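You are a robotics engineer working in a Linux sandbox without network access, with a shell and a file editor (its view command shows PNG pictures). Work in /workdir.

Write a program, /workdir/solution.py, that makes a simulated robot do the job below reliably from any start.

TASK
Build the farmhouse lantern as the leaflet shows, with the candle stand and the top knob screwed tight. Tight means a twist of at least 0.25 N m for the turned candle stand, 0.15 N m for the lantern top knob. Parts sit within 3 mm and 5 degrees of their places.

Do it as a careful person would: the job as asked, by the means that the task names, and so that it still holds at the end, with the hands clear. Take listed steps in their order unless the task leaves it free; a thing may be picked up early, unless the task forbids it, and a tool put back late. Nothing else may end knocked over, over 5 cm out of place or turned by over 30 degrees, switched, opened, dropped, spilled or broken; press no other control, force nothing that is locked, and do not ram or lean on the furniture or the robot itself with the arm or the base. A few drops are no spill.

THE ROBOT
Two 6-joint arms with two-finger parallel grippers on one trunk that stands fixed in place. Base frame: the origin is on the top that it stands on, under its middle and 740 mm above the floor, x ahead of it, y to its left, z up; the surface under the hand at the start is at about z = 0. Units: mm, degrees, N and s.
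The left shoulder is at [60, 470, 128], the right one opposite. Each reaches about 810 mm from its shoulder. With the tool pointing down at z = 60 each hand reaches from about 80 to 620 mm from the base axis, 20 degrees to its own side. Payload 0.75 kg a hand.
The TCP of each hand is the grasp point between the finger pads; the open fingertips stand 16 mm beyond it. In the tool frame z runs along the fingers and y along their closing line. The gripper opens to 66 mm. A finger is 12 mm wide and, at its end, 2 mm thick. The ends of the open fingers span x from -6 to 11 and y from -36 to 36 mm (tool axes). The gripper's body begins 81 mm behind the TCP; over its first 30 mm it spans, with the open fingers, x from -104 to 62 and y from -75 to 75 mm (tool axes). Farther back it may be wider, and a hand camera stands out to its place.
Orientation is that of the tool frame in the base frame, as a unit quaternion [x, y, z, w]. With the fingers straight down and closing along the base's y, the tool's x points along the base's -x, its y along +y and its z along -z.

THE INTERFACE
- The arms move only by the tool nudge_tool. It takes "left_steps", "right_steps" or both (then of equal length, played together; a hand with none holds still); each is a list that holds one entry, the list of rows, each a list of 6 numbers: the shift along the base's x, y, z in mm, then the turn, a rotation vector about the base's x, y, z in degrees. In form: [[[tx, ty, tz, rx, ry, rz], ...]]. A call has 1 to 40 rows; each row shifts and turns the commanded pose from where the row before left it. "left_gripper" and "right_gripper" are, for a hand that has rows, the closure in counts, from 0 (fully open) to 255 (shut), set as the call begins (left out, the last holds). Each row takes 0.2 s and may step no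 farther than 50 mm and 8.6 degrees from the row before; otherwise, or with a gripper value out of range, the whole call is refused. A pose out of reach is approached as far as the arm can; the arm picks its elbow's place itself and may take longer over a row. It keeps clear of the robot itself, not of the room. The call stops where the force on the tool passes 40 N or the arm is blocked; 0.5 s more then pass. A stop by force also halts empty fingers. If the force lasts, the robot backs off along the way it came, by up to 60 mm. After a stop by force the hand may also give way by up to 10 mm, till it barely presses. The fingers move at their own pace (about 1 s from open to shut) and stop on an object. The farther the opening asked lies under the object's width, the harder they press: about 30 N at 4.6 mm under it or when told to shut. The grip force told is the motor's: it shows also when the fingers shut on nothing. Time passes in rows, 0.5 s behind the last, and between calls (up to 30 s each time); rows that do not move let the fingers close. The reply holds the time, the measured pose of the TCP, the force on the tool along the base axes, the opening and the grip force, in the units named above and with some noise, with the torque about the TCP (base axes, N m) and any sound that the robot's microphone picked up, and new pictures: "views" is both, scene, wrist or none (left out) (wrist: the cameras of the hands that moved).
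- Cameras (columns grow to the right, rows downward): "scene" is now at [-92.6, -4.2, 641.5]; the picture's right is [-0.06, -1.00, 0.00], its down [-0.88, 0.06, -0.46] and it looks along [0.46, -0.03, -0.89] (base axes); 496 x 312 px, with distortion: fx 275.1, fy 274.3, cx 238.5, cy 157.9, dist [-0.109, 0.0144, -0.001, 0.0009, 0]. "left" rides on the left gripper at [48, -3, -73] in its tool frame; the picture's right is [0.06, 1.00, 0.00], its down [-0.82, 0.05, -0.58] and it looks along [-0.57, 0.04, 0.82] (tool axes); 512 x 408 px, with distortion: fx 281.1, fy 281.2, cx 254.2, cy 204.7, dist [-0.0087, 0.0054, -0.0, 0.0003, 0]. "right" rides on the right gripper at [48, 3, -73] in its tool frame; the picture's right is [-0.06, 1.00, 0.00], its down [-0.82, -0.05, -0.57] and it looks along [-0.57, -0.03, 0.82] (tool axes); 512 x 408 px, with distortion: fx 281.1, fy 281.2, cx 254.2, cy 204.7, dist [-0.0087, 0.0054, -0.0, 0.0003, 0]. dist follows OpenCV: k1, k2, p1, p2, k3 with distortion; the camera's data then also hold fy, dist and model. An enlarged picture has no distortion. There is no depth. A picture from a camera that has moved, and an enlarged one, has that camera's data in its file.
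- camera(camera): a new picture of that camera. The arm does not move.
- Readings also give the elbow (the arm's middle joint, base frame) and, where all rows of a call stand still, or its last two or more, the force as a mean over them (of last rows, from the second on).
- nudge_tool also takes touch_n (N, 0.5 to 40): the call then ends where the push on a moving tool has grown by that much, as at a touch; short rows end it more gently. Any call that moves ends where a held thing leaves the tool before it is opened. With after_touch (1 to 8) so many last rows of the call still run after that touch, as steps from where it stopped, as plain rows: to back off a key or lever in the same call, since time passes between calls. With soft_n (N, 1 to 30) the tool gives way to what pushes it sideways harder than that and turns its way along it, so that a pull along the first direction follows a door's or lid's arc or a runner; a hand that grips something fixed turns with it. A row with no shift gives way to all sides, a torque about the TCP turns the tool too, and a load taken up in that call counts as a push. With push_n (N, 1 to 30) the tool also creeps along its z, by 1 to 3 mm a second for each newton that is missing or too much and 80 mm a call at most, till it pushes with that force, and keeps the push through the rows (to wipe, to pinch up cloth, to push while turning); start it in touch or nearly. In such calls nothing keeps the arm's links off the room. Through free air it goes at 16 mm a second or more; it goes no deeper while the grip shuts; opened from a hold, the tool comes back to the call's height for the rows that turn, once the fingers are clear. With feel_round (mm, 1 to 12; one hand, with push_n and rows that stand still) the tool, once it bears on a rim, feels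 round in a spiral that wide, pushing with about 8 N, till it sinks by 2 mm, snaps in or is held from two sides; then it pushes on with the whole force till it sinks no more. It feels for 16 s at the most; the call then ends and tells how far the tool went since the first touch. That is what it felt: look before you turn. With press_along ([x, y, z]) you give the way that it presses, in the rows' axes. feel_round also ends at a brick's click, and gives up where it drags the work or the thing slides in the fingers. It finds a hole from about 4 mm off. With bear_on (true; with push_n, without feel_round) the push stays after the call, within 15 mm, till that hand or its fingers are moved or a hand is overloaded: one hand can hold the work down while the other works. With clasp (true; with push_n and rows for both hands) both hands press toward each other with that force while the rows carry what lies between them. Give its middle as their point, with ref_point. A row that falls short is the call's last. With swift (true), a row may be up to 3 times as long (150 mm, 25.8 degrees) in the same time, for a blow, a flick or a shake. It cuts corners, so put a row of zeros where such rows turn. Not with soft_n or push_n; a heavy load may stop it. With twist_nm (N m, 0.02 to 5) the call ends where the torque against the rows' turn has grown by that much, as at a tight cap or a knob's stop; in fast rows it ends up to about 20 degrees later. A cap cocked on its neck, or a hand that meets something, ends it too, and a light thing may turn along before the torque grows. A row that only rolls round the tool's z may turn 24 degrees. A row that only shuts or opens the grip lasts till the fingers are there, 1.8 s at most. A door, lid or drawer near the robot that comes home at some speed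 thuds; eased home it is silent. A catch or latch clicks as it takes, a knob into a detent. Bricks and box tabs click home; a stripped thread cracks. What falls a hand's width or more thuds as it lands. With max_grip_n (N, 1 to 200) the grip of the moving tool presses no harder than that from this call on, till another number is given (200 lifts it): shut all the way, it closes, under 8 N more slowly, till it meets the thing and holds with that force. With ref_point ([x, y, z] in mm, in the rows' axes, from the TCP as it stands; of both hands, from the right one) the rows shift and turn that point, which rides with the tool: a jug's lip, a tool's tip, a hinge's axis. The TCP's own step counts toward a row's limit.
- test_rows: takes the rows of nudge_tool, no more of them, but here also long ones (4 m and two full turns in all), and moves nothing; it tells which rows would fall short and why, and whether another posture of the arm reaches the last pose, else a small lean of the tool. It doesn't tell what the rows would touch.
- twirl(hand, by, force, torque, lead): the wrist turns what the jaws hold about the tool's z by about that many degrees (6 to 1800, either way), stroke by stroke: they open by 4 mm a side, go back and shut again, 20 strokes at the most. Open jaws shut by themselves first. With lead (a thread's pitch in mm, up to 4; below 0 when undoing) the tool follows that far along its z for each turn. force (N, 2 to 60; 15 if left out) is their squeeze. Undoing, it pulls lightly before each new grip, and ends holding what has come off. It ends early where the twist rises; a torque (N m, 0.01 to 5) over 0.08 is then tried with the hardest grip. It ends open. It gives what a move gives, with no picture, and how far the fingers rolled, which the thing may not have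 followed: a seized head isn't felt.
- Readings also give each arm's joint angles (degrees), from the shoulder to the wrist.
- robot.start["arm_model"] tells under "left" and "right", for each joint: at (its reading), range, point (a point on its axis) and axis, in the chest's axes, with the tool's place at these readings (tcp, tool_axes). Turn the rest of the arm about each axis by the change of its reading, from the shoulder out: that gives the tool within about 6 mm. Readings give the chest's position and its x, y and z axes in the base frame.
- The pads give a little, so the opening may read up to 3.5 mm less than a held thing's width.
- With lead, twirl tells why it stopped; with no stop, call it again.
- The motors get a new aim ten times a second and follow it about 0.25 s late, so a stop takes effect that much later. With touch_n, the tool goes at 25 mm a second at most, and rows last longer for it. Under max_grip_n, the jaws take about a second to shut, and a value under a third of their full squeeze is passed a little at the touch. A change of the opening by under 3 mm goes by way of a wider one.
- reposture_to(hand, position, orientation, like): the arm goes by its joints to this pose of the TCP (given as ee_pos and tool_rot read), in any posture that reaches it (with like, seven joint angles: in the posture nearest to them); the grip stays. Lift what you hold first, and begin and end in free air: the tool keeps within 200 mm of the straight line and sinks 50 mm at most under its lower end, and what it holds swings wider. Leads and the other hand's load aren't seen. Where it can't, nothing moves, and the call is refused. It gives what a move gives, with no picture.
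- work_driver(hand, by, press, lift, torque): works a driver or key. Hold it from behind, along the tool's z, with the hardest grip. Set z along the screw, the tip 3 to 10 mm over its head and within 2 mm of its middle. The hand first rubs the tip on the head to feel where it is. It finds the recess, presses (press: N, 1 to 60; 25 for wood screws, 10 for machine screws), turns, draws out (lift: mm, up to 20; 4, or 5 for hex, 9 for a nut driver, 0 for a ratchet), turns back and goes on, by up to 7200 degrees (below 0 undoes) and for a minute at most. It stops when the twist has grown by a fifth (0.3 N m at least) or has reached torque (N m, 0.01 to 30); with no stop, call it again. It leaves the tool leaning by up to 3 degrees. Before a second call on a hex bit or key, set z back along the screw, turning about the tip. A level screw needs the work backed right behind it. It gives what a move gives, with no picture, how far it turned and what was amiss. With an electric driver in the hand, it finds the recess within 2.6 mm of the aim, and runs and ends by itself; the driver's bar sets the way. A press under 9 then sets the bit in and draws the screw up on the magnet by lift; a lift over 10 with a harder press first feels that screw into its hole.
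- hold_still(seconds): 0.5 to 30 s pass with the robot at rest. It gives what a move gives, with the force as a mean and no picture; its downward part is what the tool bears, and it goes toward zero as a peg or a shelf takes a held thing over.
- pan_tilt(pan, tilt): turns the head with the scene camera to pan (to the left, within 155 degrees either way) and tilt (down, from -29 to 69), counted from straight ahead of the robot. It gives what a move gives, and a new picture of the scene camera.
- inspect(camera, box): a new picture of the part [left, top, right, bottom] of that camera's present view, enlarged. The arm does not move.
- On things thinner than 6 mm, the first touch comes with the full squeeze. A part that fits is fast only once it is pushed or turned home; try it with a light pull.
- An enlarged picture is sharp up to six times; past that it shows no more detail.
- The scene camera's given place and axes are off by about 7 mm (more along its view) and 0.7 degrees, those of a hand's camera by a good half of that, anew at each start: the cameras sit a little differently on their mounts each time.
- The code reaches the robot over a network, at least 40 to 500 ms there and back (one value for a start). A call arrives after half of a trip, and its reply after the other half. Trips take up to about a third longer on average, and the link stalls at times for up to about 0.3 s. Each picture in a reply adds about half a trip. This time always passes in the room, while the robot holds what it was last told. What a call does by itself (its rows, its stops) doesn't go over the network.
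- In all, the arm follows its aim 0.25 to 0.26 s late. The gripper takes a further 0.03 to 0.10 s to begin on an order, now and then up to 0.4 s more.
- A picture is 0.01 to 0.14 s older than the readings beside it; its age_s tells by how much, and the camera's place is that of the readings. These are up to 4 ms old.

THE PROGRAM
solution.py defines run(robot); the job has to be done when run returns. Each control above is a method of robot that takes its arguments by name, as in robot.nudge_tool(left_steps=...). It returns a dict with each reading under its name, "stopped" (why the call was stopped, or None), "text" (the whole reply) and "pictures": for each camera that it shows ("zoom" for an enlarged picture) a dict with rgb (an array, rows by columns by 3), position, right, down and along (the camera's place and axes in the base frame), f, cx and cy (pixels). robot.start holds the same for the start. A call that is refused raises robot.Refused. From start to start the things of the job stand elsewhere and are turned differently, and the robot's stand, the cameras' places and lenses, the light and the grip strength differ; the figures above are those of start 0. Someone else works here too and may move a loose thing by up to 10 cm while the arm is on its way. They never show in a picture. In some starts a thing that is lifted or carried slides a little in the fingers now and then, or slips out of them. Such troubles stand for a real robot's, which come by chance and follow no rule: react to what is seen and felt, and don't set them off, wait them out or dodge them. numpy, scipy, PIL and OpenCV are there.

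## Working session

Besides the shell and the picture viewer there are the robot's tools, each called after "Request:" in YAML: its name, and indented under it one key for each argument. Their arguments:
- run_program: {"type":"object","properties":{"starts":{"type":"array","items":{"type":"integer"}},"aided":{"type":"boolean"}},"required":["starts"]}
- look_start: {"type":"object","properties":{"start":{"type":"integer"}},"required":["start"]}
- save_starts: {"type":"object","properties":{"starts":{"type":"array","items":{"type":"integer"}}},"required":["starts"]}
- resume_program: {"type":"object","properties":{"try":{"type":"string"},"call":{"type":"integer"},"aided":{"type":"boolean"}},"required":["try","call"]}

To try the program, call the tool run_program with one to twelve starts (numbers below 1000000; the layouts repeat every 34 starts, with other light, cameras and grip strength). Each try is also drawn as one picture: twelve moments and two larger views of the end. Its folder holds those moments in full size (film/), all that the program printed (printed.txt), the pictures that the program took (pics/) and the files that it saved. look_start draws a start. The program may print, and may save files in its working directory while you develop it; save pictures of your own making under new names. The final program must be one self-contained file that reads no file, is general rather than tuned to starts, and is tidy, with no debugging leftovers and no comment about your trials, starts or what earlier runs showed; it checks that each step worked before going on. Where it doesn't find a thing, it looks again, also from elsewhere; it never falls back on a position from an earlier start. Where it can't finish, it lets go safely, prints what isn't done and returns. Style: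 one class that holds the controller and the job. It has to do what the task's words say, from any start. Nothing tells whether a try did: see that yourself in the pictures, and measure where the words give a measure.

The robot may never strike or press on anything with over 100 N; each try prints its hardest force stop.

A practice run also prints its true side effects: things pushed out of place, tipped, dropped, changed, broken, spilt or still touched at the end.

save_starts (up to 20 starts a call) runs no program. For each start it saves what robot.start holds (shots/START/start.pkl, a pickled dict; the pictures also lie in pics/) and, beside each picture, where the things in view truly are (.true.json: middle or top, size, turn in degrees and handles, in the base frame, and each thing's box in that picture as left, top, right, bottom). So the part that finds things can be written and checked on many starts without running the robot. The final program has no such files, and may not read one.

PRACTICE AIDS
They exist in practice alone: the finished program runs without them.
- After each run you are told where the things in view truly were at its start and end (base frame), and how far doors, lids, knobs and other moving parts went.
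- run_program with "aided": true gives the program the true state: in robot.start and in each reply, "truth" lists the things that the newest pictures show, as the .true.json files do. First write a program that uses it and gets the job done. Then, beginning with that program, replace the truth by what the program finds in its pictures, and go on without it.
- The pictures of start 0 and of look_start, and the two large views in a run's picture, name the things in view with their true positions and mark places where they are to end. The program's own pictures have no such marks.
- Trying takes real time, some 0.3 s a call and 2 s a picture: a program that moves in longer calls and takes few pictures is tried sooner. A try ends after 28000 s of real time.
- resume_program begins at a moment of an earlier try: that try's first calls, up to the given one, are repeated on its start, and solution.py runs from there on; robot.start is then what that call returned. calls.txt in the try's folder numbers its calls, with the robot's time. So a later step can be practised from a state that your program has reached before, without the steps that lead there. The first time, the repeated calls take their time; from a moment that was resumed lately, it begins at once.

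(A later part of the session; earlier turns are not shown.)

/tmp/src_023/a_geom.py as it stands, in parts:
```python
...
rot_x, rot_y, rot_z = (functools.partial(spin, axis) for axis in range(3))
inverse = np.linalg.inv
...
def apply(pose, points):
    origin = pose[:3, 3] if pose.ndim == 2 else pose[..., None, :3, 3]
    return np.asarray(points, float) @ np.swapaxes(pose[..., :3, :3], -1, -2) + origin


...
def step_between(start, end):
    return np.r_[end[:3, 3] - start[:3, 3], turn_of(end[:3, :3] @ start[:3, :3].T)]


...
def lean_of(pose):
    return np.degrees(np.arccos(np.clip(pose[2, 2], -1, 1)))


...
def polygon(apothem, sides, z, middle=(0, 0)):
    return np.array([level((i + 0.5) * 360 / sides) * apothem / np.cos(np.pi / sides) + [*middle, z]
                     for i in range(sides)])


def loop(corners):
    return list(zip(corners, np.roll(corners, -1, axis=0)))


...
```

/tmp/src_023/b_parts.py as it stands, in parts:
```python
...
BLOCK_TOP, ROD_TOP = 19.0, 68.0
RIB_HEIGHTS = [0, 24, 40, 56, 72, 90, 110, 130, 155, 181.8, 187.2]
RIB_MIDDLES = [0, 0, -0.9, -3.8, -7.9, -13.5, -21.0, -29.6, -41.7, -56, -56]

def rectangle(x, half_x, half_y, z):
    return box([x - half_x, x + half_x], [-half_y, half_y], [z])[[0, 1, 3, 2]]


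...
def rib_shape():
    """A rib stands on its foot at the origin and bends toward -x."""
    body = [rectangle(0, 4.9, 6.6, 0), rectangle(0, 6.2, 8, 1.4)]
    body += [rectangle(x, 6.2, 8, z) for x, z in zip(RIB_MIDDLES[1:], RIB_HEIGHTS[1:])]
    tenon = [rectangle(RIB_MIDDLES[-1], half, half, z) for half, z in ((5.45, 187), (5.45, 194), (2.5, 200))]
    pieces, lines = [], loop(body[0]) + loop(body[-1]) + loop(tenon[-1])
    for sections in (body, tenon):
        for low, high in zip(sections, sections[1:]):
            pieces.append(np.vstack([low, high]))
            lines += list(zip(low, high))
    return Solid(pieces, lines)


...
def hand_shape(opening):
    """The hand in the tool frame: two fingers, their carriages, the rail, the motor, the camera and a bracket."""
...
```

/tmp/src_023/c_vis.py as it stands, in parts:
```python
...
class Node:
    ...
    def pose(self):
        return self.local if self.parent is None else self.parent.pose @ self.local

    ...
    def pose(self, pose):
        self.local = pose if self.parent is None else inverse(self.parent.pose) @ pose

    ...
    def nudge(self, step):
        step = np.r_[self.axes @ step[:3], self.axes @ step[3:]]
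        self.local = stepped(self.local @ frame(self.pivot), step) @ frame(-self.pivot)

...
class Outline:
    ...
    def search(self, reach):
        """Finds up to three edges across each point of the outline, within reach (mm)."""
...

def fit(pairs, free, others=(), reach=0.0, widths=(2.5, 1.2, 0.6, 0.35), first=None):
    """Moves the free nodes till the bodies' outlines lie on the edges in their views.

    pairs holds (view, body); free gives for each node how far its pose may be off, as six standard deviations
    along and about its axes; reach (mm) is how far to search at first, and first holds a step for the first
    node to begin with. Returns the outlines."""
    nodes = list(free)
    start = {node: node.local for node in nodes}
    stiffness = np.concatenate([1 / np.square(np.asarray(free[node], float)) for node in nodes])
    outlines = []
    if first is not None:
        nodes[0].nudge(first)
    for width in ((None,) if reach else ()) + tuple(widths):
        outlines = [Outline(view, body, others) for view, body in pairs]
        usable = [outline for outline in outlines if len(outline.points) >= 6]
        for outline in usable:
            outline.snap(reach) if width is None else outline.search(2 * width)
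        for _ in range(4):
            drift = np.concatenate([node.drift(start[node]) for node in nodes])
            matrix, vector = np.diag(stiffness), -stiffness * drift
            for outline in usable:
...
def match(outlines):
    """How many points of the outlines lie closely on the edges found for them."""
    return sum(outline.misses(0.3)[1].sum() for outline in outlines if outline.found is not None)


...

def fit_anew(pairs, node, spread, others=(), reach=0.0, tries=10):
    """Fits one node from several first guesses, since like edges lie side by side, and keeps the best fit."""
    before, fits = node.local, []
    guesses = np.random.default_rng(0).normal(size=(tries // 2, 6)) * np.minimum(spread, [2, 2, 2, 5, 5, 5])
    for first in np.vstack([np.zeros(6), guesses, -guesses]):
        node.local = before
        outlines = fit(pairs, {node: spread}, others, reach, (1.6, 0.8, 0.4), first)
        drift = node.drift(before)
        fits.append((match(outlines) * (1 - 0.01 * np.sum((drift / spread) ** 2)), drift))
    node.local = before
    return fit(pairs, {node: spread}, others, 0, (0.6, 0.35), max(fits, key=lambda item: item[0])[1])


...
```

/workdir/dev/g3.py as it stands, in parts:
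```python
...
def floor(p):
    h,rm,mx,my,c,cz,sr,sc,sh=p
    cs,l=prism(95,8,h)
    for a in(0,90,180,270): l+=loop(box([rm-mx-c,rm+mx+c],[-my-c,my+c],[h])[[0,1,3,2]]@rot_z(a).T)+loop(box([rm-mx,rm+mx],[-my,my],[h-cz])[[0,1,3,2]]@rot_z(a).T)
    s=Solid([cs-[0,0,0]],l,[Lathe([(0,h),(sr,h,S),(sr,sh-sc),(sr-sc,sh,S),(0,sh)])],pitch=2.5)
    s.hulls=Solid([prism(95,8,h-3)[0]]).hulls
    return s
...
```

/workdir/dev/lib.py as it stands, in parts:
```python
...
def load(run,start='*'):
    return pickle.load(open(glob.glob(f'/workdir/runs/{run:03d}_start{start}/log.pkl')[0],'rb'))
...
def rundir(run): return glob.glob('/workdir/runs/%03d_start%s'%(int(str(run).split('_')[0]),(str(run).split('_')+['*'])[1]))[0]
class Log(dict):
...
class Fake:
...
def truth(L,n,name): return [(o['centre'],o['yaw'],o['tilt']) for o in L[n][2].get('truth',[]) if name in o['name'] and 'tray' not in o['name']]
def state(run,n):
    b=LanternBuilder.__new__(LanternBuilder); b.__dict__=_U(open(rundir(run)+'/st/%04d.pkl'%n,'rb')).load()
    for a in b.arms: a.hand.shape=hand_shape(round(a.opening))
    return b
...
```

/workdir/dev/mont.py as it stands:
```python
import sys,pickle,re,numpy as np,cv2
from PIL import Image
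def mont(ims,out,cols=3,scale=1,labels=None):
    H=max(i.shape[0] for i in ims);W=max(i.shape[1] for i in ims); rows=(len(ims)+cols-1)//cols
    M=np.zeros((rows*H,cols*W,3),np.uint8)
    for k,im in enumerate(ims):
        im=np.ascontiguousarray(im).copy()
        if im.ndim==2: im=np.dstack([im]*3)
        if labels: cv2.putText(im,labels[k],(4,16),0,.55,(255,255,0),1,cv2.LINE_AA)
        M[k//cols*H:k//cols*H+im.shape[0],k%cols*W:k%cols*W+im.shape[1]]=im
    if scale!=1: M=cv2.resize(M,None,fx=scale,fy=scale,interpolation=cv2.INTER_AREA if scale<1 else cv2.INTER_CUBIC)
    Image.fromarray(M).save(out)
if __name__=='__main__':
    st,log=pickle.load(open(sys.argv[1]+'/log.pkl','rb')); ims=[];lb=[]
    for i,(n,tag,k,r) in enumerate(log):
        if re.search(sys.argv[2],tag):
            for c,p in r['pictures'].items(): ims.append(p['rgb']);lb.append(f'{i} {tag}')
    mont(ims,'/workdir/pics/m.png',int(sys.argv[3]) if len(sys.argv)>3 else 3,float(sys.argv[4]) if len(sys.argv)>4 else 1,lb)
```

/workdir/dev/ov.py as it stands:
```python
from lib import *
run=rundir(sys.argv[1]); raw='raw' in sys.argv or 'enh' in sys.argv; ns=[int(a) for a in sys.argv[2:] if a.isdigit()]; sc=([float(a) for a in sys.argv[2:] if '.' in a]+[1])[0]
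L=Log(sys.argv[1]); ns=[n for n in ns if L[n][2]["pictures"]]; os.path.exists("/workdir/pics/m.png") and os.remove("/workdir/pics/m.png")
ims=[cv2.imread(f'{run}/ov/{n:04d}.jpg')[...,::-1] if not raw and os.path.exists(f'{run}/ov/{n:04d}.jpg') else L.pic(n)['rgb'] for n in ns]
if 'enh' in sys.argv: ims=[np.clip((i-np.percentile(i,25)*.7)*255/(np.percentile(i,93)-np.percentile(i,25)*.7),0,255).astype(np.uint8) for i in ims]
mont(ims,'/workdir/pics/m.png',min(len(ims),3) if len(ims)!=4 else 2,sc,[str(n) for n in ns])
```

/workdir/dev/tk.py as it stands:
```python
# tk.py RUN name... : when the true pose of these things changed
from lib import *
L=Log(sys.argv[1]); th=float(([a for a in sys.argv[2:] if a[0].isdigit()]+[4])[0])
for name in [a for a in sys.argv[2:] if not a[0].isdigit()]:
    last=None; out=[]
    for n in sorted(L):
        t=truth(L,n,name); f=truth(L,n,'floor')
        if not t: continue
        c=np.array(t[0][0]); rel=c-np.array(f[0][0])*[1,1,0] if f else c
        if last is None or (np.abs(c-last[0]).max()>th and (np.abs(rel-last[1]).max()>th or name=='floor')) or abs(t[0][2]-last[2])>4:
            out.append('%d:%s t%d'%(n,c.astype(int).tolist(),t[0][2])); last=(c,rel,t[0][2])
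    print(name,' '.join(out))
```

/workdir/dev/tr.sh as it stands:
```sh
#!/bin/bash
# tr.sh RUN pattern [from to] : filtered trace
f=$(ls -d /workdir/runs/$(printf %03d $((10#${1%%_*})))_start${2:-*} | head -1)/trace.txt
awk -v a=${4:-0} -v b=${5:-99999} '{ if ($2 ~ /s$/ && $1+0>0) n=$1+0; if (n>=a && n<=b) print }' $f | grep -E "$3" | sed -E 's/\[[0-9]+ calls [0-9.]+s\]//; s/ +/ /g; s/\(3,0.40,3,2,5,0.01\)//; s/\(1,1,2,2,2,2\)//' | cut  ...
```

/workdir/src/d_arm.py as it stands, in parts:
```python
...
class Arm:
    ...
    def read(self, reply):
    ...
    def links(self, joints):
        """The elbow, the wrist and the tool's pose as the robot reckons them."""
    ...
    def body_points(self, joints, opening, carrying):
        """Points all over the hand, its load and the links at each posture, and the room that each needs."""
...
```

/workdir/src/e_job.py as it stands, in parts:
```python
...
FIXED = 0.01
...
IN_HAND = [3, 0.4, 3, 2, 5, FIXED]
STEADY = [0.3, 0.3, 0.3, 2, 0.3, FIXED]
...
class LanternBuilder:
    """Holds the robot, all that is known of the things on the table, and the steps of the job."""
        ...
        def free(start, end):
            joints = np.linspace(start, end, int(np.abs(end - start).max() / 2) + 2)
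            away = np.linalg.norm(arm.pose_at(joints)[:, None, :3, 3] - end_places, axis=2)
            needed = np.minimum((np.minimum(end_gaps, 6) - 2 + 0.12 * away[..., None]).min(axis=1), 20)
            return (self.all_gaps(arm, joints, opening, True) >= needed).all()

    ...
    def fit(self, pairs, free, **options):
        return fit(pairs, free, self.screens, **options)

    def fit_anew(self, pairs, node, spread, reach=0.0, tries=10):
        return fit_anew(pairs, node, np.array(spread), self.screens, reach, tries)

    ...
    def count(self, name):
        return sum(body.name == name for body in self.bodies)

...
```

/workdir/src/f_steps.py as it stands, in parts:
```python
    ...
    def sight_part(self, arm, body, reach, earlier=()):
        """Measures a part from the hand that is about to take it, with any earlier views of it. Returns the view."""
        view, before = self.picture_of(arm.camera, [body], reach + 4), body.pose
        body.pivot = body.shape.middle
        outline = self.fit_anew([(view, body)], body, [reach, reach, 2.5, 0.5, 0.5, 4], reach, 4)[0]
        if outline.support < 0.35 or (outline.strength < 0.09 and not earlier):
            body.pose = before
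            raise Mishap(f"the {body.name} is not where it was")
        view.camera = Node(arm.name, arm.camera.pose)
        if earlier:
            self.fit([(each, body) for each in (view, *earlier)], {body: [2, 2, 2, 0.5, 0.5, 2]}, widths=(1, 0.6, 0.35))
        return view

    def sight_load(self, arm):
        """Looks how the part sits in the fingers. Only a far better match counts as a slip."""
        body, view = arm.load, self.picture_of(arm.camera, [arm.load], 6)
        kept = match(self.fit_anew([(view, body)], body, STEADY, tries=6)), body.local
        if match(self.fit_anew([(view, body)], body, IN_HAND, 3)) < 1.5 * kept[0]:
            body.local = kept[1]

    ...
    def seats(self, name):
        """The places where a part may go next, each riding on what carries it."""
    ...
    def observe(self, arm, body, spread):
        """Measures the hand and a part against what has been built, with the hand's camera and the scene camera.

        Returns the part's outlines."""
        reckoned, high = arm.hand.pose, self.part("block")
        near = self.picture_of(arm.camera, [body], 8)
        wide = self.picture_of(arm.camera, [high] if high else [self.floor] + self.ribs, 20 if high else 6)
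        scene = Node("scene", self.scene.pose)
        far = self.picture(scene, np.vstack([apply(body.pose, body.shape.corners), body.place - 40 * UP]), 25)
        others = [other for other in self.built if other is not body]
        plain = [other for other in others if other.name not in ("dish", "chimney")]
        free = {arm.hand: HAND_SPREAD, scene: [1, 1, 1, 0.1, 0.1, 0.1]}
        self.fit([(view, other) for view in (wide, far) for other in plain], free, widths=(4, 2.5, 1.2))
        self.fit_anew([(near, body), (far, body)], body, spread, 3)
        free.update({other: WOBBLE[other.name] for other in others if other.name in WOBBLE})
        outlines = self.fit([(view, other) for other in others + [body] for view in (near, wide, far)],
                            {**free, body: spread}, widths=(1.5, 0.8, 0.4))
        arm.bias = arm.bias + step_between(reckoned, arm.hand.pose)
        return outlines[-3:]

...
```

```bash
cd /workdir/dev && cat > t19.py <<'E'
from lib import *
import re
from scipy.spatial import cKDTree
D=pickle.load(open('/workdir/runs/025_start0/self.pkl','rb'))
st=pickle.load(open('/workdir/shots/0/start.pkl','rb')); b=LanternBuilder(type('R',(),{'start':st})); A={a.name:a for a in b.arms}
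D+=[('right',np.array(q),'body short by 3 mm') for q in ([61.7,-15.2,148.8,-34.4,70,138.4],[1.3,-9.2,145.2,28,75.8,-150.6],[93,-11.6,146.1,-26.8,77.3,148.8])]
own=hand_shape(66).cloud
def frames(a,q):
    P=a.body_points(q[None],66,False)[0][0,:-22]; W=(P-a.shoulder*[1,1,0])
    el,wr,_=a.links(q)
    return [W*[1,a.side,1],W@rot_z(q[0]),(P-a.shoulder)@(rot_z(q[0])@rot_y(q[1])),(P-el)@(rot_z(q[0])@rot_y(q[1]+q[2]-90))]
ok=[[],[],[],[]]; bad=[]
for h,q,t in D:
    a=A[h]; a.errors[:]=0
    if 'at its end' in t: continue
    F=frames(a,q)
    if 'body' in t:
        s=float(re.search(r'short by ([\d.]+) mm',t)[1])
        if s<45: bad.append((s,h,q,F))
    else:
        for o,f in zip(ok,F): o.append(f)
T=[cKDTree(np.vstack(o)) for o in ok]
for s,h,q,F in sorted(bad,key=lambda x:x[0]):
    out=[]
    for t,f in zip(T[:3],F):
        d=t.query(f)[0]; out.append('%3.0f %-19s'%(d.max(),f[d.argmax()].round().astype(int)))
    print('%2.0f'%s,h[0],'%-32s'%q.round().astype(int),*out)
E
python3 t19.py
```

```text
 3 r [ 62 -15 149 -34  70 138]         25 [137 -45  56]        10 [ 169 -125   50]      7 [ 148 -120 -116]   
 3 r [   1   -9  145   28   76 -151]   23 [ 151 -122   47]     12 [100  62  64]         6 [137 123 -89]      
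 3 r [ 93 -12 146 -27  77 149]         16 [ 59 -98  51]        19 [ 89 -70  58]         6 [ 120 -119  -96]   
 6 r [-29 -29 150 -29  92  13]         11 [17 96 88]            8 [ 86 -53  98]        10 [ 35 -70 -56]      
 7 r [ -3 -18 160  68  41  75]         36 [123  -6  36]        32 [103  28  41]        14 [ 195  110 -168]   
 9 l [ 58  12 148 -31 107 -53]         51 [46 74 37]           35 [87  0 37]           17 [ 21 -90  33]      
 9 l [ 56 -11 163 -59  87  21]         21 [178  73  43]        25 [  24 -164   89]     14 [  90 -175   17]   
 9 r [ -34  -39  163  -34   26 -164]   29 [42 70 71]           24 [ 74 -34  71]        32 [ 21 -34 -91]      
10 r [-32 -10 156  52  91  71]         45 [76  9 63]           35 [83 36 51]           15 [ 38  25 -52]      
10 l [ -75  -30  155   31   86 -154]   19 [ 31 -35 165]        30 [38 78 76]           35 [  7  78 -64]      
11 r [-10   8 156  59  90 -47]         31 [141 -46  48]        27 [ 61 117  67]        27 [ 63 168 -49]      
11 l [-72 -21 145  -6  75  39]         22 [ -14 -118   69]     15 [ 99 -44  71]         6 [ 80 -50 -85]      
12 l [-48  -1 137  -9  80 -42]         19 [ 124 -204   63]     12 [159 -57  28]         4 [280  55 -47]      
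12 r [ 53 -10 159 -59  70  24]         35 [146 -43  39]        32 [  89 -155   41]     12 [  72 -154 -103]   
13 l [-32 -44 161  11  50  19]         28 [113 -67  33]        20 [131   3  33]        24 [  29    3 -159]   
13 l [-34 -39 166  49  77 -84]         27 [72 17 91]           21 [ 25 169 101]        35 [  15  146 -101]   
15 l [ -73  -19  168   63   76 -161]   23 [95 -4 75]           42 [ 34 172  67]        37 [ 13 172 -69]      
18 r [-29   6 164  58  95 -71]         26 [ 87 -14  65]        44 [ 41 105  66]        33 [ 30 178 -39]      
18 l [ 28 -41 160 -26  61 -74]         24 [87 -3 82]           24 [ 80 -73  61]        47 [  15  -79 -119]   
20 r [-14  23 129   1 114 -90]         43 [317  93  86]        16 [108   0  64]         7 [84  4 46]         
22 r [ 97 -18 154 -34  78 -40]         16 [ -13 -127   77]     16 [ 50 -98  65]        10 [  30 -100  -76]   
23 l [ 36 -46 153  13  77 -27]         19 [ 24  40 166]        14 [ 44  14 186]        15 [ 28  75 -82]      
23 r [ 13 -25 148 -11  74 152]         26 [ 98 -12  61]        20 [ 98 -11  61]         7 [ 82   0 -33]      
26 r [-100    0  165   72   91  -42]   14 [ 66 204  49]        44 [ 57 198  94]        28 [ 57 198 -34]      
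27 r [ 25 -37 156  17  59  35]         23 [ 89 -72  48]        27 [108  36  43]        18 [  43   30 -139]   
32 l [-11 -49 165 -10  46 113]         47 [111 -43  24]        29 [ 80 -27  61]        58 [  -1  -20 -157]   
35 l [  66   -5  157  -51   73 -158]   38 [135  45  26]        30 [  82 -135   22]     16 [ 48 -30  45]      
38 l [101 -12 151 -27  96  83]         22 [36 94 71]           22 [ 73 -64  70]        20 [  9 -89  -1]      
41 r [ 92 -13 161  64  84 -26]         63 [-180  -63   83]     36 [ 60 178  91]        35 [ 49 176 -52]      
43 r [-45 -15 142  -7  80 -38]         18 [64 68 73]           15 [102   2  68]         6 [ 81   4 -84]      
```

```bash
cd /workdir/dev && python3 - <<'E'
exec(open('t19.py').read().split('T=[cKD')[0])
res=[]
for fi in (0,1):
  OK=np.array(ok[fi]); B=np.array([F[fi] for s,h,q,F in bad])
  for Z in (40,60,70,80,90,100,120,140,170):
    for kind in ('cyl','box'):
      for k in (0,.5,1):
        for cx in (-20,0,20,40):
            def rad(P): 
                x,y=P[...,0]-cx,P[...,1]; r=np.hypot(x,y) if kind=='cyl' else np.maximum(abs(x),abs(y))
                return (r+np.maximum(P[...,2]-Z,0)*(k or 100)).min(1)
            rb=rad(B); R=np.sort(rb)[-2]; res.append(((rad(OK)<R).mean(),fi,Z,kind,k,cx,R,rb.max(),rb[-3:].round()))
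for r in sorted(res,key=lambda r:r[0])[:8]: print(r)
for s,h,q,F in bad[-3:]:
    P=F[0]; r=np.hypot(P[:,0],P[:,1]); print([(z,int(r[(P[:,2]<z)].min(initial=999))) for z in (40,60,80,100,130,160,200,250)])
E
```

```text
(np.float64(0.016129032258064516), 1, 80, 'box', 0, 20, np.float64(89.1730188531061), np.float64(713.1757511469278), array([81., 78., 70.]))
(np.float64(0.01971326164874552), 1, 90, 'cyl', 0, -20, np.float64(134.1574801631632), np.float64(137.10089425983062), array([134., 128., 122.]))
(np.float64(0.023297491039426525), 0, 40, 'cyl', 1, -20, np.float64(160.0724651739991), np.float64(167.99955246036455), array([168., 147., 137.]))
(np.float64(0.023297491039426525), 0, 60, 'cyl', 1, -20, np.float64(140.0724651739991), np.float64(149.79666375932155), array([150., 137., 125.]))
(np.float64(0.023297491039426525), 1, 60, 'box', 1, 0, np.float64(111.25940951078843), np.float64(112.73708302650128), array([103.,  98.,  89.]))
(np.float64(0.023297491039426525), 1, 80, 'box', 0, -20, np.float64(129.1730188531061), np.float64(720.3982097829478), array([121., 118., 109.]))
(np.float64(0.023297491039426525), 1, 80, 'box', 0, 0, np.float64(109.1730188531061), np.float64(713.1757511469278), array([101.,  98.,  89.]))
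(np.float64(0.025089605734767026), 1, 40, 'cyl', 1, -20, np.float64(165.03053196492436), np.float64(178.05363594117182), array([165., 147., 143.]))
[(40, 999), (60, 137), (80, 118), (100, 113), (130, 110), (160, 108), (200, 108), (250, 108)]
[(40, 999), (60, 120), (80, 114), (100, 105), (130, 101), (160, 101), (200, 101), (250, 101)]
[(40, 999), (60, 113), (80, 107), (100, 101), (130, 95), (160, 93), (200, 93), (250, 93)]
```

```bash
cd /workdir/dev && grep -l 'left the tool\|slipped' ../runs/*/trace.txt; grep -h -B2 'slipped out' ../runs/02*/trace.txt | cut -c1-170 | head -40; python3 - <<'E'
from lib import *
for run in ('023_0','023_3','024_1','024_4','024_5','020_9'):
    L=Log(run); ev=[n for n in L if 'left the tool' in (L[n][2].get('stopped') or '')]
    for n in ev:
        r=L[n][2]; h='left' if 'left hand' in r['text'] else 'right'; print(run,n,r['stopped'],r[h+'_ee_pos'],L[n][1].keys(),len(L[n][1][h+'_steps'][0]))
    del L
E
```

```text
../runs/012_start9/trace.txt
../runs/020_start9/trace.txt
../runs/021_start9/trace.txt
../runs/024_start1/trace.txt
 569  1207s pick right roof [ 0.   3.7 22.4] ->  [10 calls 1.6s] 
 570  1212s    !! nudge_tool stopped in row 12 (right hand): the held thing left the tool
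 570  1212s travel right [ 63.9  15.7  65.4   1.8  59.8 -11. ] MISHAP the roof slipped out of the fingers
 570  1212s put right roof MISHAP the roof slipped out of the fingers
--
 662  1343s settle right [299.2  44.  238.6] 1.50 ->  [2 calls 0.0s] [-0.3 -0.7  2.1  0.1 -0.1 -0.1]
 663  1346s grip right 0 ->  [1 calls 0.0s] (0.3, 23.8)
 664  1350s wiggle right ring -10.00 (0,0) MISHAP the ring slipped out of the fingers
 664  1350s put right ring MISHAP the ring slipped out of the fingers
--
  63   171s settle right [175.8 -73.   19.8] 1.50 ->  [1 calls 0.0s] [-0.7  0.4  2.4  0.3 -0.1  0.2]
  64   172s grip right 0 ->  [1 calls 0.0s] (0.1, 25.7)
  65   175s pick right dish [ 3.5 44.5 21. ] MISHAP the dish slipped out of the fingers
020_9 570 stopped in row 12 (right hand): the held thing left the tool; the commanded pose is now the measured one [274.5, -295.0, 112.4] dict_keys(['right_steps']) 40
```

```bash
cd /workdir && W=200 dev/tr.sh 20 9 '.' 630 670 | grep -v 'grip\|look_at' | head -50; W=220 dev/tr.sh 24 1 '.' 56 66
```

```text
 56 156s look_at_floor -> 0.20 [388.9 -17.9] 5.9 s:flo 0.75/441
 56 156s ==== CHECKPOINT prepared real 146s
 56 156s locate dish -> dish 
 57 156s look_at_floor -> 0.20 [388.7 -17.9] 5.9 s:flo 0.74/441
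 57 156s best_carry dish (dish) -> (0.76,right,[ 3.5 44.5 21. ],dish) 
 59 166s travel right [73.3 15.4 96. -0.4 67.5 71.9] 21 -> [73.2 16.1 96.2 -0.7 68. 72.1]
 60 166s sight_part right dish 20 () -> . moved [-1. 2.5 -0.4 0.3 -0.2 -0. ] r:dis 0.93/255 like 0.32
 61 168s settle right [179.3 -76.5 44.8] 2.50 -> [-0.1 0. -0.5 -0.2 -0.1 -0.3]
 62 168s sight_part right dish 4 (.) -> . moved [-3.5 3.4 -1. -0. 0. 0. ] r:dis 0.36/226 like -0.02
 63 171s settle right [175.8 -73. 19.8] 1.50 -> [-0.7 0.4 2.4 0.3 -0.1 0.2]
 64 172s grip right 0 -> (0.1, 25.7)
 65 175s pick right dish [ 3.5 44.5 21. ] MISHAP the dish slipped out of the fingers
 66 176s grip right 12.10 -> (12.1, 0.1)
```

```bash
cd /workdir && grep -n 'ring' runs/020_start9/trace.txt | cut -c1-230 | sed -E 's/\[[0-9]+ calls [0-9.]+s\]//; s/ +/ /g' | head -40; python3 dev/ov.py 024_1 60 62 enh 1.3; cp pics/m.png pics/m1.png; python3 dev/ov.py 024_1 60 62 1.3; python3 dev/tk.py 024_1 dish
```

```text
149: 616 1266s best_carry ring (ring) -> (8.35,right,[-0. -2. 19.4],ring) 
151: 619 1275s sight_part right ring 20 () -> . moved [0.2 1.5 0.9 0. 0.1 0. ] r:rin 0.72/114 like 0.18
153: 621 1278s sight_part right ring 4 (.) MISHAP the ring is not where it was
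154: 621 1278s pick right ring [-0. -2. 19.4] MISHAP the ring is not where it was
178:<run_path>.Mishap: the ring is not where it was
dish 0:[182, -115, 8] t0 61:[220, -25, 8] t0 92:[221, -20, 73] t0 94:[391, -11, 64] t3 99:[391, -12, 51] t1 106:[392, -10, 38] t1
```

View /workdir/pics/m.png

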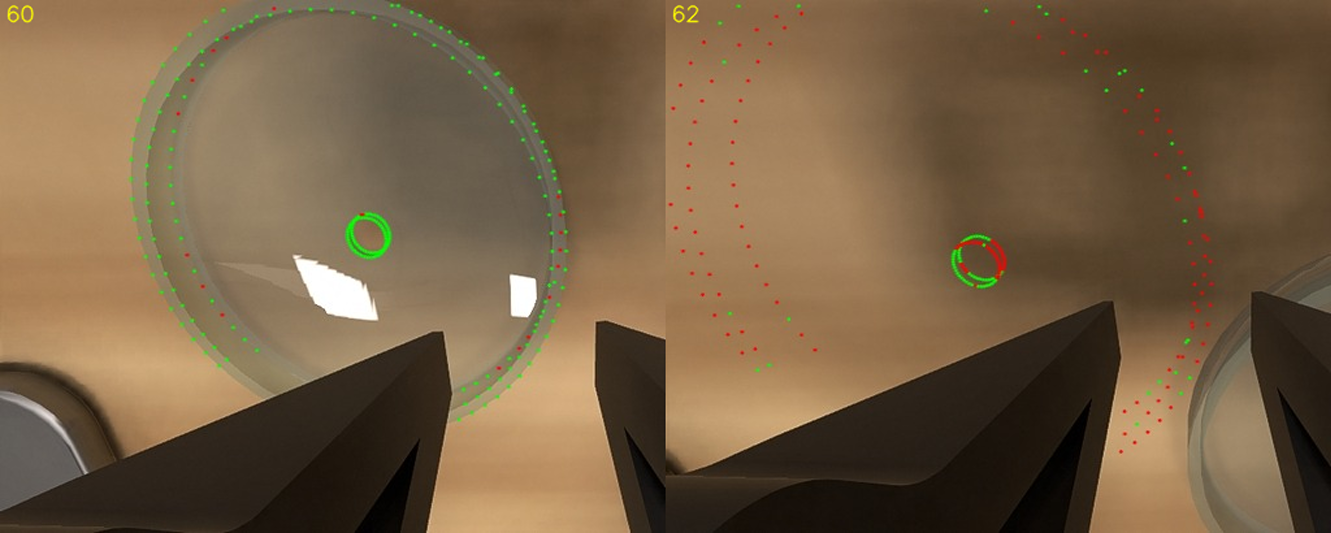

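```bash
cd /workdir && python3 dev/ov.py 020_9 619 621 1.3; grep -n 'ring' runs/021_start9/trace.txt | cut -c1-200 | sed -E 's/\[[0-9]+ calls [0-9.]+s\]//; s/ +/ /g' | head -24;  grep -h 'sight_part' runs/02[034]_start*/trace.txt | grep -v MISHAP | awk '{k=$5" "$6; v[k]=v[k]" "$(NF-2)"|"$NF} END{for(k in v) print k, substr(v[k],1,260)}' | sed -E 's#/[0-9]+##g' | sort
```

```text
3: 616 1268s best_carry ring (ring) -> (8.36,right,[-0. -2. 19.4],ring) 
5: 619 1276s sight_part right ring 20 () -> . moved [-0.5 1.1 -0.8 0. 0. -0. ] like 0.07
7: 621 1281s sight_part right ring 4 (.) -> . moved [ 1.9 4. -1.3 -0.2 0.2 0.1] r:rin 0.87/118 like 0.17
11: 628 1293s pick right ring [-0. -2. 19.4] -> 
14: 633 1299s observe right ring (3,0.40,3,2,5,0.01) -> bias [-1.7 1.3 -2.3 -0.5 0.1 -0. ] body [-2.6 0.1 -2. 2.3 -2. -0. ]
18: 638 1304s observe right ring (3,0.40,3,2,5,0.01) -> bias [-3.9 -0.4 3.3 -0.6 0.6 -0. ] body [-1.3 -0. 0.8 0.2 0.1 0. ]
23: 643 1315s lower right ring 3 0.06 -> 4.35 xy [0. 0.6] F [4.7 7.2 3. ] rel [ 1.1 0.8 226.3] true [ 5. 3. 222.] tilt 1.3/3 yaw -87.0
25: 645 1318s lower right ring -5.00 0.15 -> -3.69 xy [-1.8 -0.7] F [1.9 6.1 2.4] rel [ -1. 0.8 218.2] true [ 3. 3. 214.] tilt 0.8/3 yaw -87.0
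27: 650 1322s observe right ring (1,1,2,2,2,1) -> bias [-0.5 1.3 0.3 -0.1 -0.3 -0.1] body [-0.6 0.5 -3.4 -5.3 -0.8 -0. ]
30: 650 1322s seated right ring ring 0.00 -> False 
34: 655 1334s wiggle right ring -10.00 (0,0) -> -1.92 xy [4.4 2.1] F [-2.1 -6.2 2.8] rel [ 6. -1.5 220.3] true [ 8. 1. 213.] tilt 2.4/5 yaw -89.0
36: 660 1338s observe right ring (1,1,2,2,2,1) -> bias [-0. 0.8 -2.6 0.6 -0.6 0.1] body [-0.7 2.1 2.6 1.8 1.4 -0. ]
39: 660 1338s seated right ring ring 0.00 -> False 
42: 664 1350s wiggle right ring -10.00 (0,0) MISHAP the ring slipped out of the fingers
43: 664 1350s put right ring MISHAP the ring slipped out of the fingers
   body,|views))
block 20  0.92|0.47 0.95|0.30
block 4  0.95|0.19 0.95|0.44
chimney 20  0.98|0.38 0.97|0.33 0.94|0.36 0.95|0.33
chimney 4  0.97|0.38 0.97|0.30 0.97|0.31 0.96|0.32
dish 20  0.79|0.30 0.83|0.32 0.93|0.32 0.89|0.34 0.83|0.31 0.85|0.32 0.87|0.32
dish 4  0.86|0.29 0.88|0.31 0.36|-0.02 0.86|0.32 0.88|0.30 0.87|0.32 0.86|0.31
in sight_part  1345,|sight_part
rib 20  0.79|0.48 0.79|0.51 0.86|0.57 0.88|0.57 0.77|0.51 0.96|0.58 0.96|0.59 0.99|0.59 0.96|0.59 0.95|0.59 0.93|0.58 0.93|0.58 0.95|0.58 0.93|0.57 0.95|0.57
rib 4  0.81|0.49 0.84|0.50 0.90|0.49 0.87|0.52 0.84|0.50 0.89|0.58 0.93|0.59 0.93|0.60 0.91|0.59 0.89|0.56 0.95|0.54 0.95|0.53 0.93|0.58 0.88|0.56 0.89|0.55
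ring 20  0.72|0.18
roof 20  0.94|0.48 0.98|0.54 0.99|0.56
roof 4  0.95|0.47 0.99|0.52 1.00|0.56
stand 20  0.95|0.47 0.90|0.45 0.93|0.40 0.88|0.47 0.90|0.47 0.91|0.48
stand 4  0.93|0.43 0.91|0.37 0.96|0.33 0.91|0.43 0.94|0.42 0.93|0.37
stand 5  0.85|0.38 0.84|0.32 0.90|0.30 0.94|0.45 0.96|0.47 0.96|0.47 0.87|0.47 0.97|0.50 0.95|0.50 0.95|0.50 0.94|0.50 0.92|0.49 0.94|0.31 0.94|0.23 0.96|0.23 0.77|0.06 0.98|0.46 0.97|0.46 0.97
votive 20  0.96|0.45 0.97|0.39 0.98|0.25 0.98|0.21 0.99|0.20 0.98|0.22 0.99|0.22 0.99|0.24 0.99|0.21 0.99|0.22 0.99|0.21 0.96|0.28
votive 4  0.96|0.42 0.99|0.17 0.98|0.30 0.99|0.17 0.99|0.18 0.99|0.14 0.99|0.17 0.99|0.18 0.99|0.16 0.98|0.17 0.98|0.19 0.98|0.17
```

View /workdir/pics/m.png

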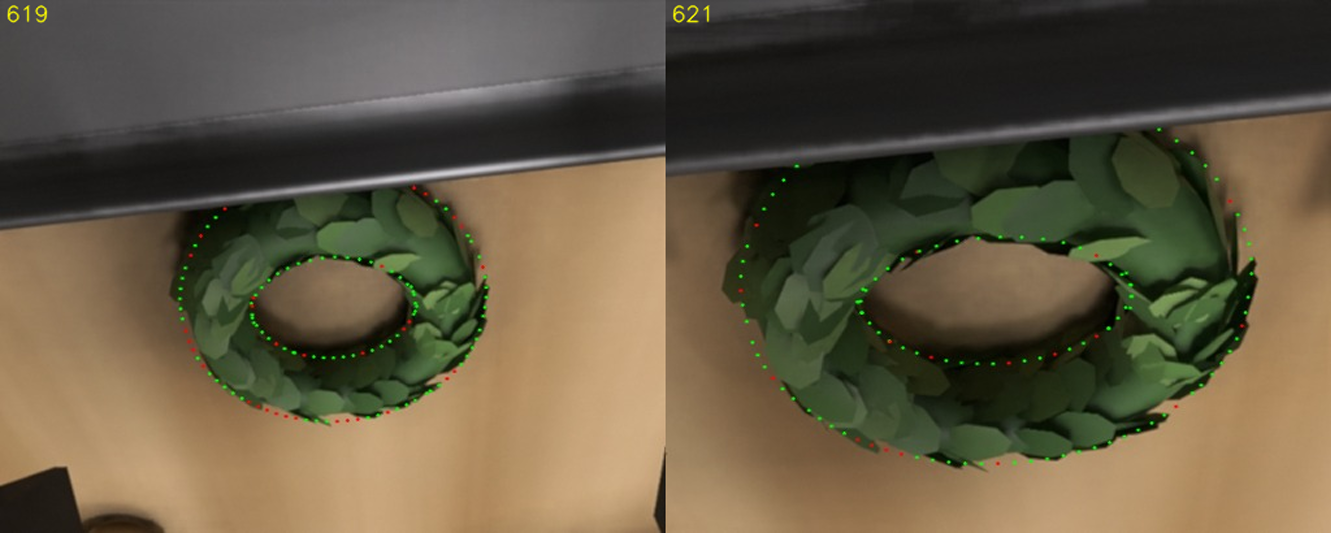

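```bash
cd /workdir && cp -r src /tmp/src_024 && python3 - <<'E'
import re
def sub(f,a,b,n=1):
    s=open(f).read(); assert s.count(a)>=1,(f,a); open(f,'w').write(s.replace(a,b) if n==0 else s.replace(a,b,n))
sub('src/b_parts.py','''RIB_HEIGHTS = [0, 24, 40, 56, 72, 90, 110, 130, 155, 181.8, 187.2]
RIB_MIDDLES = [0, 0, -0.9, -3.8, -7.9, -13.5, -21.0, -29.6, -41.7, -56, -56]''','''RIB_HEIGHTS = [0, 27, 40, 56, 72, 90, 110, 130, 155, 182.6, 187.7]
RIB_MIDDLES = [0, 0, -0.9, -3.7, -7.6, -13.2, -20.8, -29.4, -41.7, -56.4, -56.4]''')
sub('src/b_parts.py','''    """A rib stands on its foot at the origin and bends toward -x."""
    body = [rectangle(0, 4.9, 6.6, 0), rectangle(0, 6.2, 8, 1.4)]
    body += [rectangle(x, 6.2, 8, z) for x, z in zip(RIB_MIDDLES[1:], RIB_HEIGHTS[1:])]
    tenon = [rectangle(RIB_MIDDLES[-1], half, half, z) for half, z in ((5.45, 187), (5.45, 194), (2.5, 200))]
    pieces, lines = [], loop(body[0]) + loop(body[-1]) + loop(tenon[-1])
''','''    """A rib stands on its foot at the origin and bends toward -x. It has a dark dot on each flank."""
    body = [rectangle(0, 5.1, 6.2, 0), rectangle(0, 6.25, 8, 2.1)]
    body += [rectangle(x, 6.25, 8, z) for x, z in zip(RIB_MIDDLES[1:], RIB_HEIGHTS[1:])]
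    tenon = [rectangle(RIB_MIDDLES[-1], half, half, z) for half, z in ((5.4, 187.5), (5.4, 193.9), (2.3, 200))]
    pieces, lines = [], 2 * loop(body[0]) + loop(body[1]) + 2 * loop(body[-1]) + loop(tenon[-1])
    for flank in (8, -8):
        lines += loop(polygon(3.2, 14, 0) @ rot_x(90) + [-49.4, flank, 169.5])
''')
sub('src/c_vis.py','''def fit_anew(pairs, node, spread, others=(), reach=0.0, tries=10):
    """Fits one node from several first guesses, since like edges lie side by side, and keeps the best fit."""
    before, fits = node.local, []
    guesses = np.random.default_rng(0).normal(size=(tries // 2, 6)) * np.minimum(spread, [2, 2, 2, 5, 5, 5])
    for first in np.vstack([np.zeros(6), guesses, -guesses]):
        node.local = before
        outlines = fit(pairs, {node: spread}, others, reach, (1.6, 0.8, 0.4), first)
        drift = node.drift(before)
        fits.append((match(outlines) * (1 - 0.01 * np.sum((drift / spread) ** 2)), drift))
    node.local = before
    return fit(pairs, {node: spread}, others, 0, (0.6, 0.35), max(fits, key=lambda item: item[0])[1])
''','''def fit_anew(pairs, free, others=(), reach=0.0, tries=10, scatter=(2, 2, 2, 5, 5, 5)):
    """Fits from several guesses at the first node's pose, since like edges lie side by side, and keeps the best fit."""
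    before, spreads, fits = [node.local for node in free], np.array(list(free.values())), []
    guesses = np.random.default_rng(0).normal(size=(tries // 2, 6)) * np.minimum(spreads[0], scatter)
    for guess in np.vstack([np.zeros(6), guesses, -guesses]):
        outlines = fit(pairs, free, others, reach, (1.6, 0.8, 0.4), [guess])
        drifts = [node.drift(local) for node, local in zip(free, before)]
        fits.append((match(outlines) * (1 - 0.01 * np.sum((drifts / spreads) ** 2)), drifts))
        for node, local in zip(free, before):
            node.local = local
    return fit(pairs, free, others, 0, (0.6, 0.35), max(fits, key=lambda item: item[0])[1])
''')
sub('src/c_vis.py','widths=(2.5, 1.2, 0.6, 0.35), first=None):','widths=(2.5, 1.2, 0.6, 0.35), guesses=()):')
sub('src/c_vis.py','''and first holds a step for the first
    node to begin with.''','''and guesses holds nudges for the
    nodes to begin with.''')
sub('src/c_vis.py','''    if first is not None:
        nodes[0].nudge(first)
''','''    for node, guess in zip(nodes, guesses):
        node.nudge(guess)
''')
sub('src/e_job.py','''    def fit_anew(self, pairs, node, spread, reach=0.0, tries=10):
        return fit_anew(pairs, node, np.array(spread), self.screens, reach, tries)''','''    def fit_anew(self, pairs, free, **options):
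        return fit_anew(pairs, free, self.screens, **options)''')
sub('src/f_steps.py','self.fit_anew([(view, body)], body, [reach, reach, 2.5, 0.5, 0.5, 4], reach, 4)[0]','self.fit_anew([(view, body)], {body: [reach, reach, 2.5, 0.5, 0.5, 4]}, reach=reach, tries=4)[0]')
sub('src/f_steps.py','self.fit_anew([(view, body)], body, STEADY, tries=6)','self.fit_anew([(view, body)], {body: STEADY}, tries=6)')
sub('src/f_steps.py','self.fit_anew([(view, body)], body, IN_HAND, 3)','self.fit_anew([(view, body)], {body: IN_HAND}, reach=3)')
sub('src/f_steps.py','self.fit_anew([(near, body), (far, body)], body, spread, 3)','self.fit_anew([(near, body), (far, body)], {body: spread, arm.hand: [2, 2, 2, FIXED, FIXED, FIXED]}, reach=3)')
E
cat > dev/t20.py <<'E'
# observe on saved rib states against the truth
from lib import *
import time
def tr(L,n,b,body):
    T={}
    for m in range(n-6,n+4):
        for name in('rib','floor'):
            t=truth(L,m,name)
            if t: T[name]=t
    c=body.shape.corners; m=apply(body.pose,(c.min(0)+c.max(0))/2)-b.floor.place
    o=min(T['rib'],key=lambda o:np.linalg.norm(np.array(o[0])-np.array(T['floor'][0][0])*[1,1,0]-m))
    return (m-(np.array(o[0])-np.array(T['floor'][0][0])*[1,1,0])),o[2]
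for run in sys.argv[1:]:
    L=Log(run)
    for f in sorted(glob.glob(rundir(run)+'/st/0*.pkl')):
        n=int(f[-8:-4]); b=state(run,n); b.robot=Fake(L,n+1); arm,body,spread=b.args
        if body.name!='rib' or not arm.load: continue
        seat=min(b.seats('rib'),key=lambda s:np.linalg.norm(s.place-body.place))
        rel=lambda:step_between(np.eye(4),inverse(seat.pose)@body.pose)
        r0=rel(); t=time.time(); outs=b.observe(arm,body,spread); e,tilt=tr(L,n,b,body)
        print(run,n,r0[:3].round(1),'->',rel().round(1),[round(o.support,2) for o in outs],'err',(e@seat.pose[:3,:3]).round(1),'%.1f/%d'%(lean_of(body.pose),tilt),'%.1fs'%(time.time()-t))
    del L
E
cd dev; python3 t20.py 023_3 024_1 024_5
```

```text
023_3 256 [ 2.  -0.2 30.7] -> [ 1.1  1.  27.6  0.  -1.  -1.6] [0.8, 0.79, 0.6] err [-0.2  0.7  0.1] 1.0/1 1.2s
023_3 261 [-0.2  0.6 27.8] -> [-0.4  0.7 26.8  0.   0.   0. ] [0.83, 0.77, 0.59] err [-0.3  0.4 -0.2] 0.0/0 1.2s
024_1 464 [ 2.2 -0.7 33.7] -> [ 2.   0.5 32.6  0.6 -0.6 -0.6] [0.94, 0.97, 0.72] err [0.3 0.6 0.3] 0.9/1 1.1s
024_1 468 [ 0.4  0.4 26. ] -> [ 0.4  1.2 25.  -0.1  0.3  0.1] [0.97, 0.99, 0.83] err [ 0.5  0.8 -0.8] 0.3/0 1.2s
024_1 510 [ 4.4 -0.  31.6] -> [ 2.8 -0.7 30.6 -0.2 -1.3 -0.8] [0.97, 0.97, 0.83] err [ 0.5  1.2 -0.1] 1.4/1 1.9s
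024_1 514 [-0.8  0.3 27.7] -> [-0.6  0.6 28.3 -0.1 -0.2  0.2] [0.93, 0.9, 0.78] err [-0.5  0.9  0.3] 0.2/0 1.5s
024_1 542 [-2.8  0.7 27.5] -> [-3.1 -1.6 26.7 -1.6  0.7 -0.7] [0.91, 0.91, 0.88] err [-0.2 -0.8 -0.1] 1.8/2 1.9s
024_1 546 [-0.5  1.  28.1] -> [-0.9  0.7 26.7 -0.2 -0.1 -0.3] [0.92, 0.92, 0.84] err [ 0.2 -0.1 -0.4] 0.3/0 1.7s
024_5 455 [ 0.3  0.5 31.7] -> [ 0.3 -0.  30.5  1.8 -1.2 -0.5] [0.9, 1.0, 0.68] err [-0.5 -1.8 -0.2] 2.2/2 1.6s
024_5 459 [ 0.3 -0.1 28.2] -> [ 0.4  0.8 27.5  0.5 -0.3 -0.1] [0.87, 0.94, 0.73] err [ 0.2 -1.6 -0.7] 0.6/0 1.5s
024_5 504 [-3.   2.6 25.8] -> [-3.1  3.2 23.1  0.2  2.3 -0.1] [0.9, 0.88, 0.71] err [ 0.9 -1.6  0.1] 2.3/2 1.9s
024_5 508 [ 0.2 -0.7 28.8] -> [-0.3  1.6 26.5  1.8  0.6  0.1] [0.91, 0.85, 0.64] err [ 0.5 -1.6 -0.3] 1.8/3 1.9s
024_5 521 [ 0.2 -1.2 27. ] -> [-0.7  3.7 26.5  4.   1.4 -0. ] [0.91, 0.88, 0.72] err [ 0.4 -0.5 -0.1] 4.2/5 1.7s
024_5 534 [-0.1 -0.4 27.9] -> [-0.9  4.  27.9  1.6  0.1  0.4] [0.87, 0.9, 0.66] err [ 0.5 -0.6 -0.1] 1.6/2 1.6s
024_5 548 [ 0.3 -1.9 28.2] -> [ 2.6 -1.9 28.   2.2 -0.3 -0.3] [0.95, 0.92, 0.8] err [ 1.8 -3.   0.8] 2.2/4 1.8s
024_5 561 [ 1.1 -0.1 27.6] -> [ 0.3  2.7 28.6  1.   0.1  0.2] [0.9, 0.9, 0.67] err [ 0.4 -0.9 -0.4] 0.9/2 2.9s
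024_5 577 [-0.  -1.1 29.5] -> [-0.   1.7 30.8  1.5 -0.3  0.5] [0.91, 0.89, 0.66] err [ 0.6 -0.3 -0.5] 1.4/2 2.0s
024_5 623 [-2.2  1.2 26.3] -> [-2.5  1.8 24.7 -0.4  2.6 -0.4] [0.94, 0.94, 0.76] err [ 0.2 -0.9 -0.2] 2.7/3 2.4s
024_5 627 [-0.9 -0.1 25.9] -> [-1.   0.8 25.3  0.2  0.4  0.2] [0.92, 0.89, 0.7] err [-0.  -1.1  0.4] 0.4/1 1.4s
024_5 640 [ 0.9  1.1 24.9] -> [-1.3  8.1 26.9  3.9  0.9  1. ] [0.87, 0.88, 0.73] err [ 0.5  1.1 -1. ] 3.9/4 1.3s
024_5 653 [ 0.3 -0.4 27.2] -> [ 0.1  6.5 28.4  2.5  0.4  0.2] [0.94, 0.89, 0.73] err [ 0.1  1.  -0.6] 2.4/2 1.6s
024_5 668 [ 1.3  0.4 27.7] -> [ 0.5  7.7 28.6  2.8  0.3  0.8] [0.94, 0.94, 0.68] err [ 0.   2.  -0.4] 2.8/2 1.8s
024_5 681 [ 1.  -0.1 27.3] -> [ 1.5  6.7 29.   2.6 -0.1  0.5] [0.93, 0.95, 0.83] err [0.7 0.8 0.8] 2.5/2 1.8s
024_5 694 [-1.1 -0.2 27.3] -> [-1.1  5.8 28.3  2.2  0.4  0.3] [0.92, 0.94, 0.65] err [ 0.4  1.4 -0.6] 2.2/2 1.4s
024_5 739 [-1.2 -0.  26.9] -> [-1.4  0.6 25.4 -0.5  2.2 -0.9] [0.94, 0.93, 0.7] err [ 0.2 -0.1  0.4] 2.4/2 1.6s
024_5 743 [ 0.   0.9 29.6] -> [ 0.1  2.1 28.6  0.5 -0.2  0.5] [0.92, 0.94, 0.7] err [-0.3 -1.1  0.4] 0.4/1 1.4s
024_5 757 [ 1.  -1.3 26.9] -> [ 1.2  2.6 30.2  2.4  0.4 -0.3] [0.96, 0.94, 0.79] err [ 0.8 -0.4  1.3] 2.3/2 1.6s
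024_5 770 [ 0.1  0.4 27.6] -> [ 0.1  6.3 28.2  2.5  0.2  0.1] [0.97, 0.98, 0.83] err [0.3 0.3 0.2] 2.4/2 1.6s
024_5 817 [ 3.5 -0.8 31. ] -> [ 4.2  0.7 31.   1.  -1.6  0.5] [0.96, 0.95, 0.87] err [0.9 0.8 1.3] 2.0/2 3.3s
024_5 821 [-0.9  0.2 27.5] -> [-0.4  1.4 28.1 -0.1  0.3  0.7] [0.96, 0.97, 0.84] err [-0.1 -0.3  0.4] 0.2/0 2.3s
```

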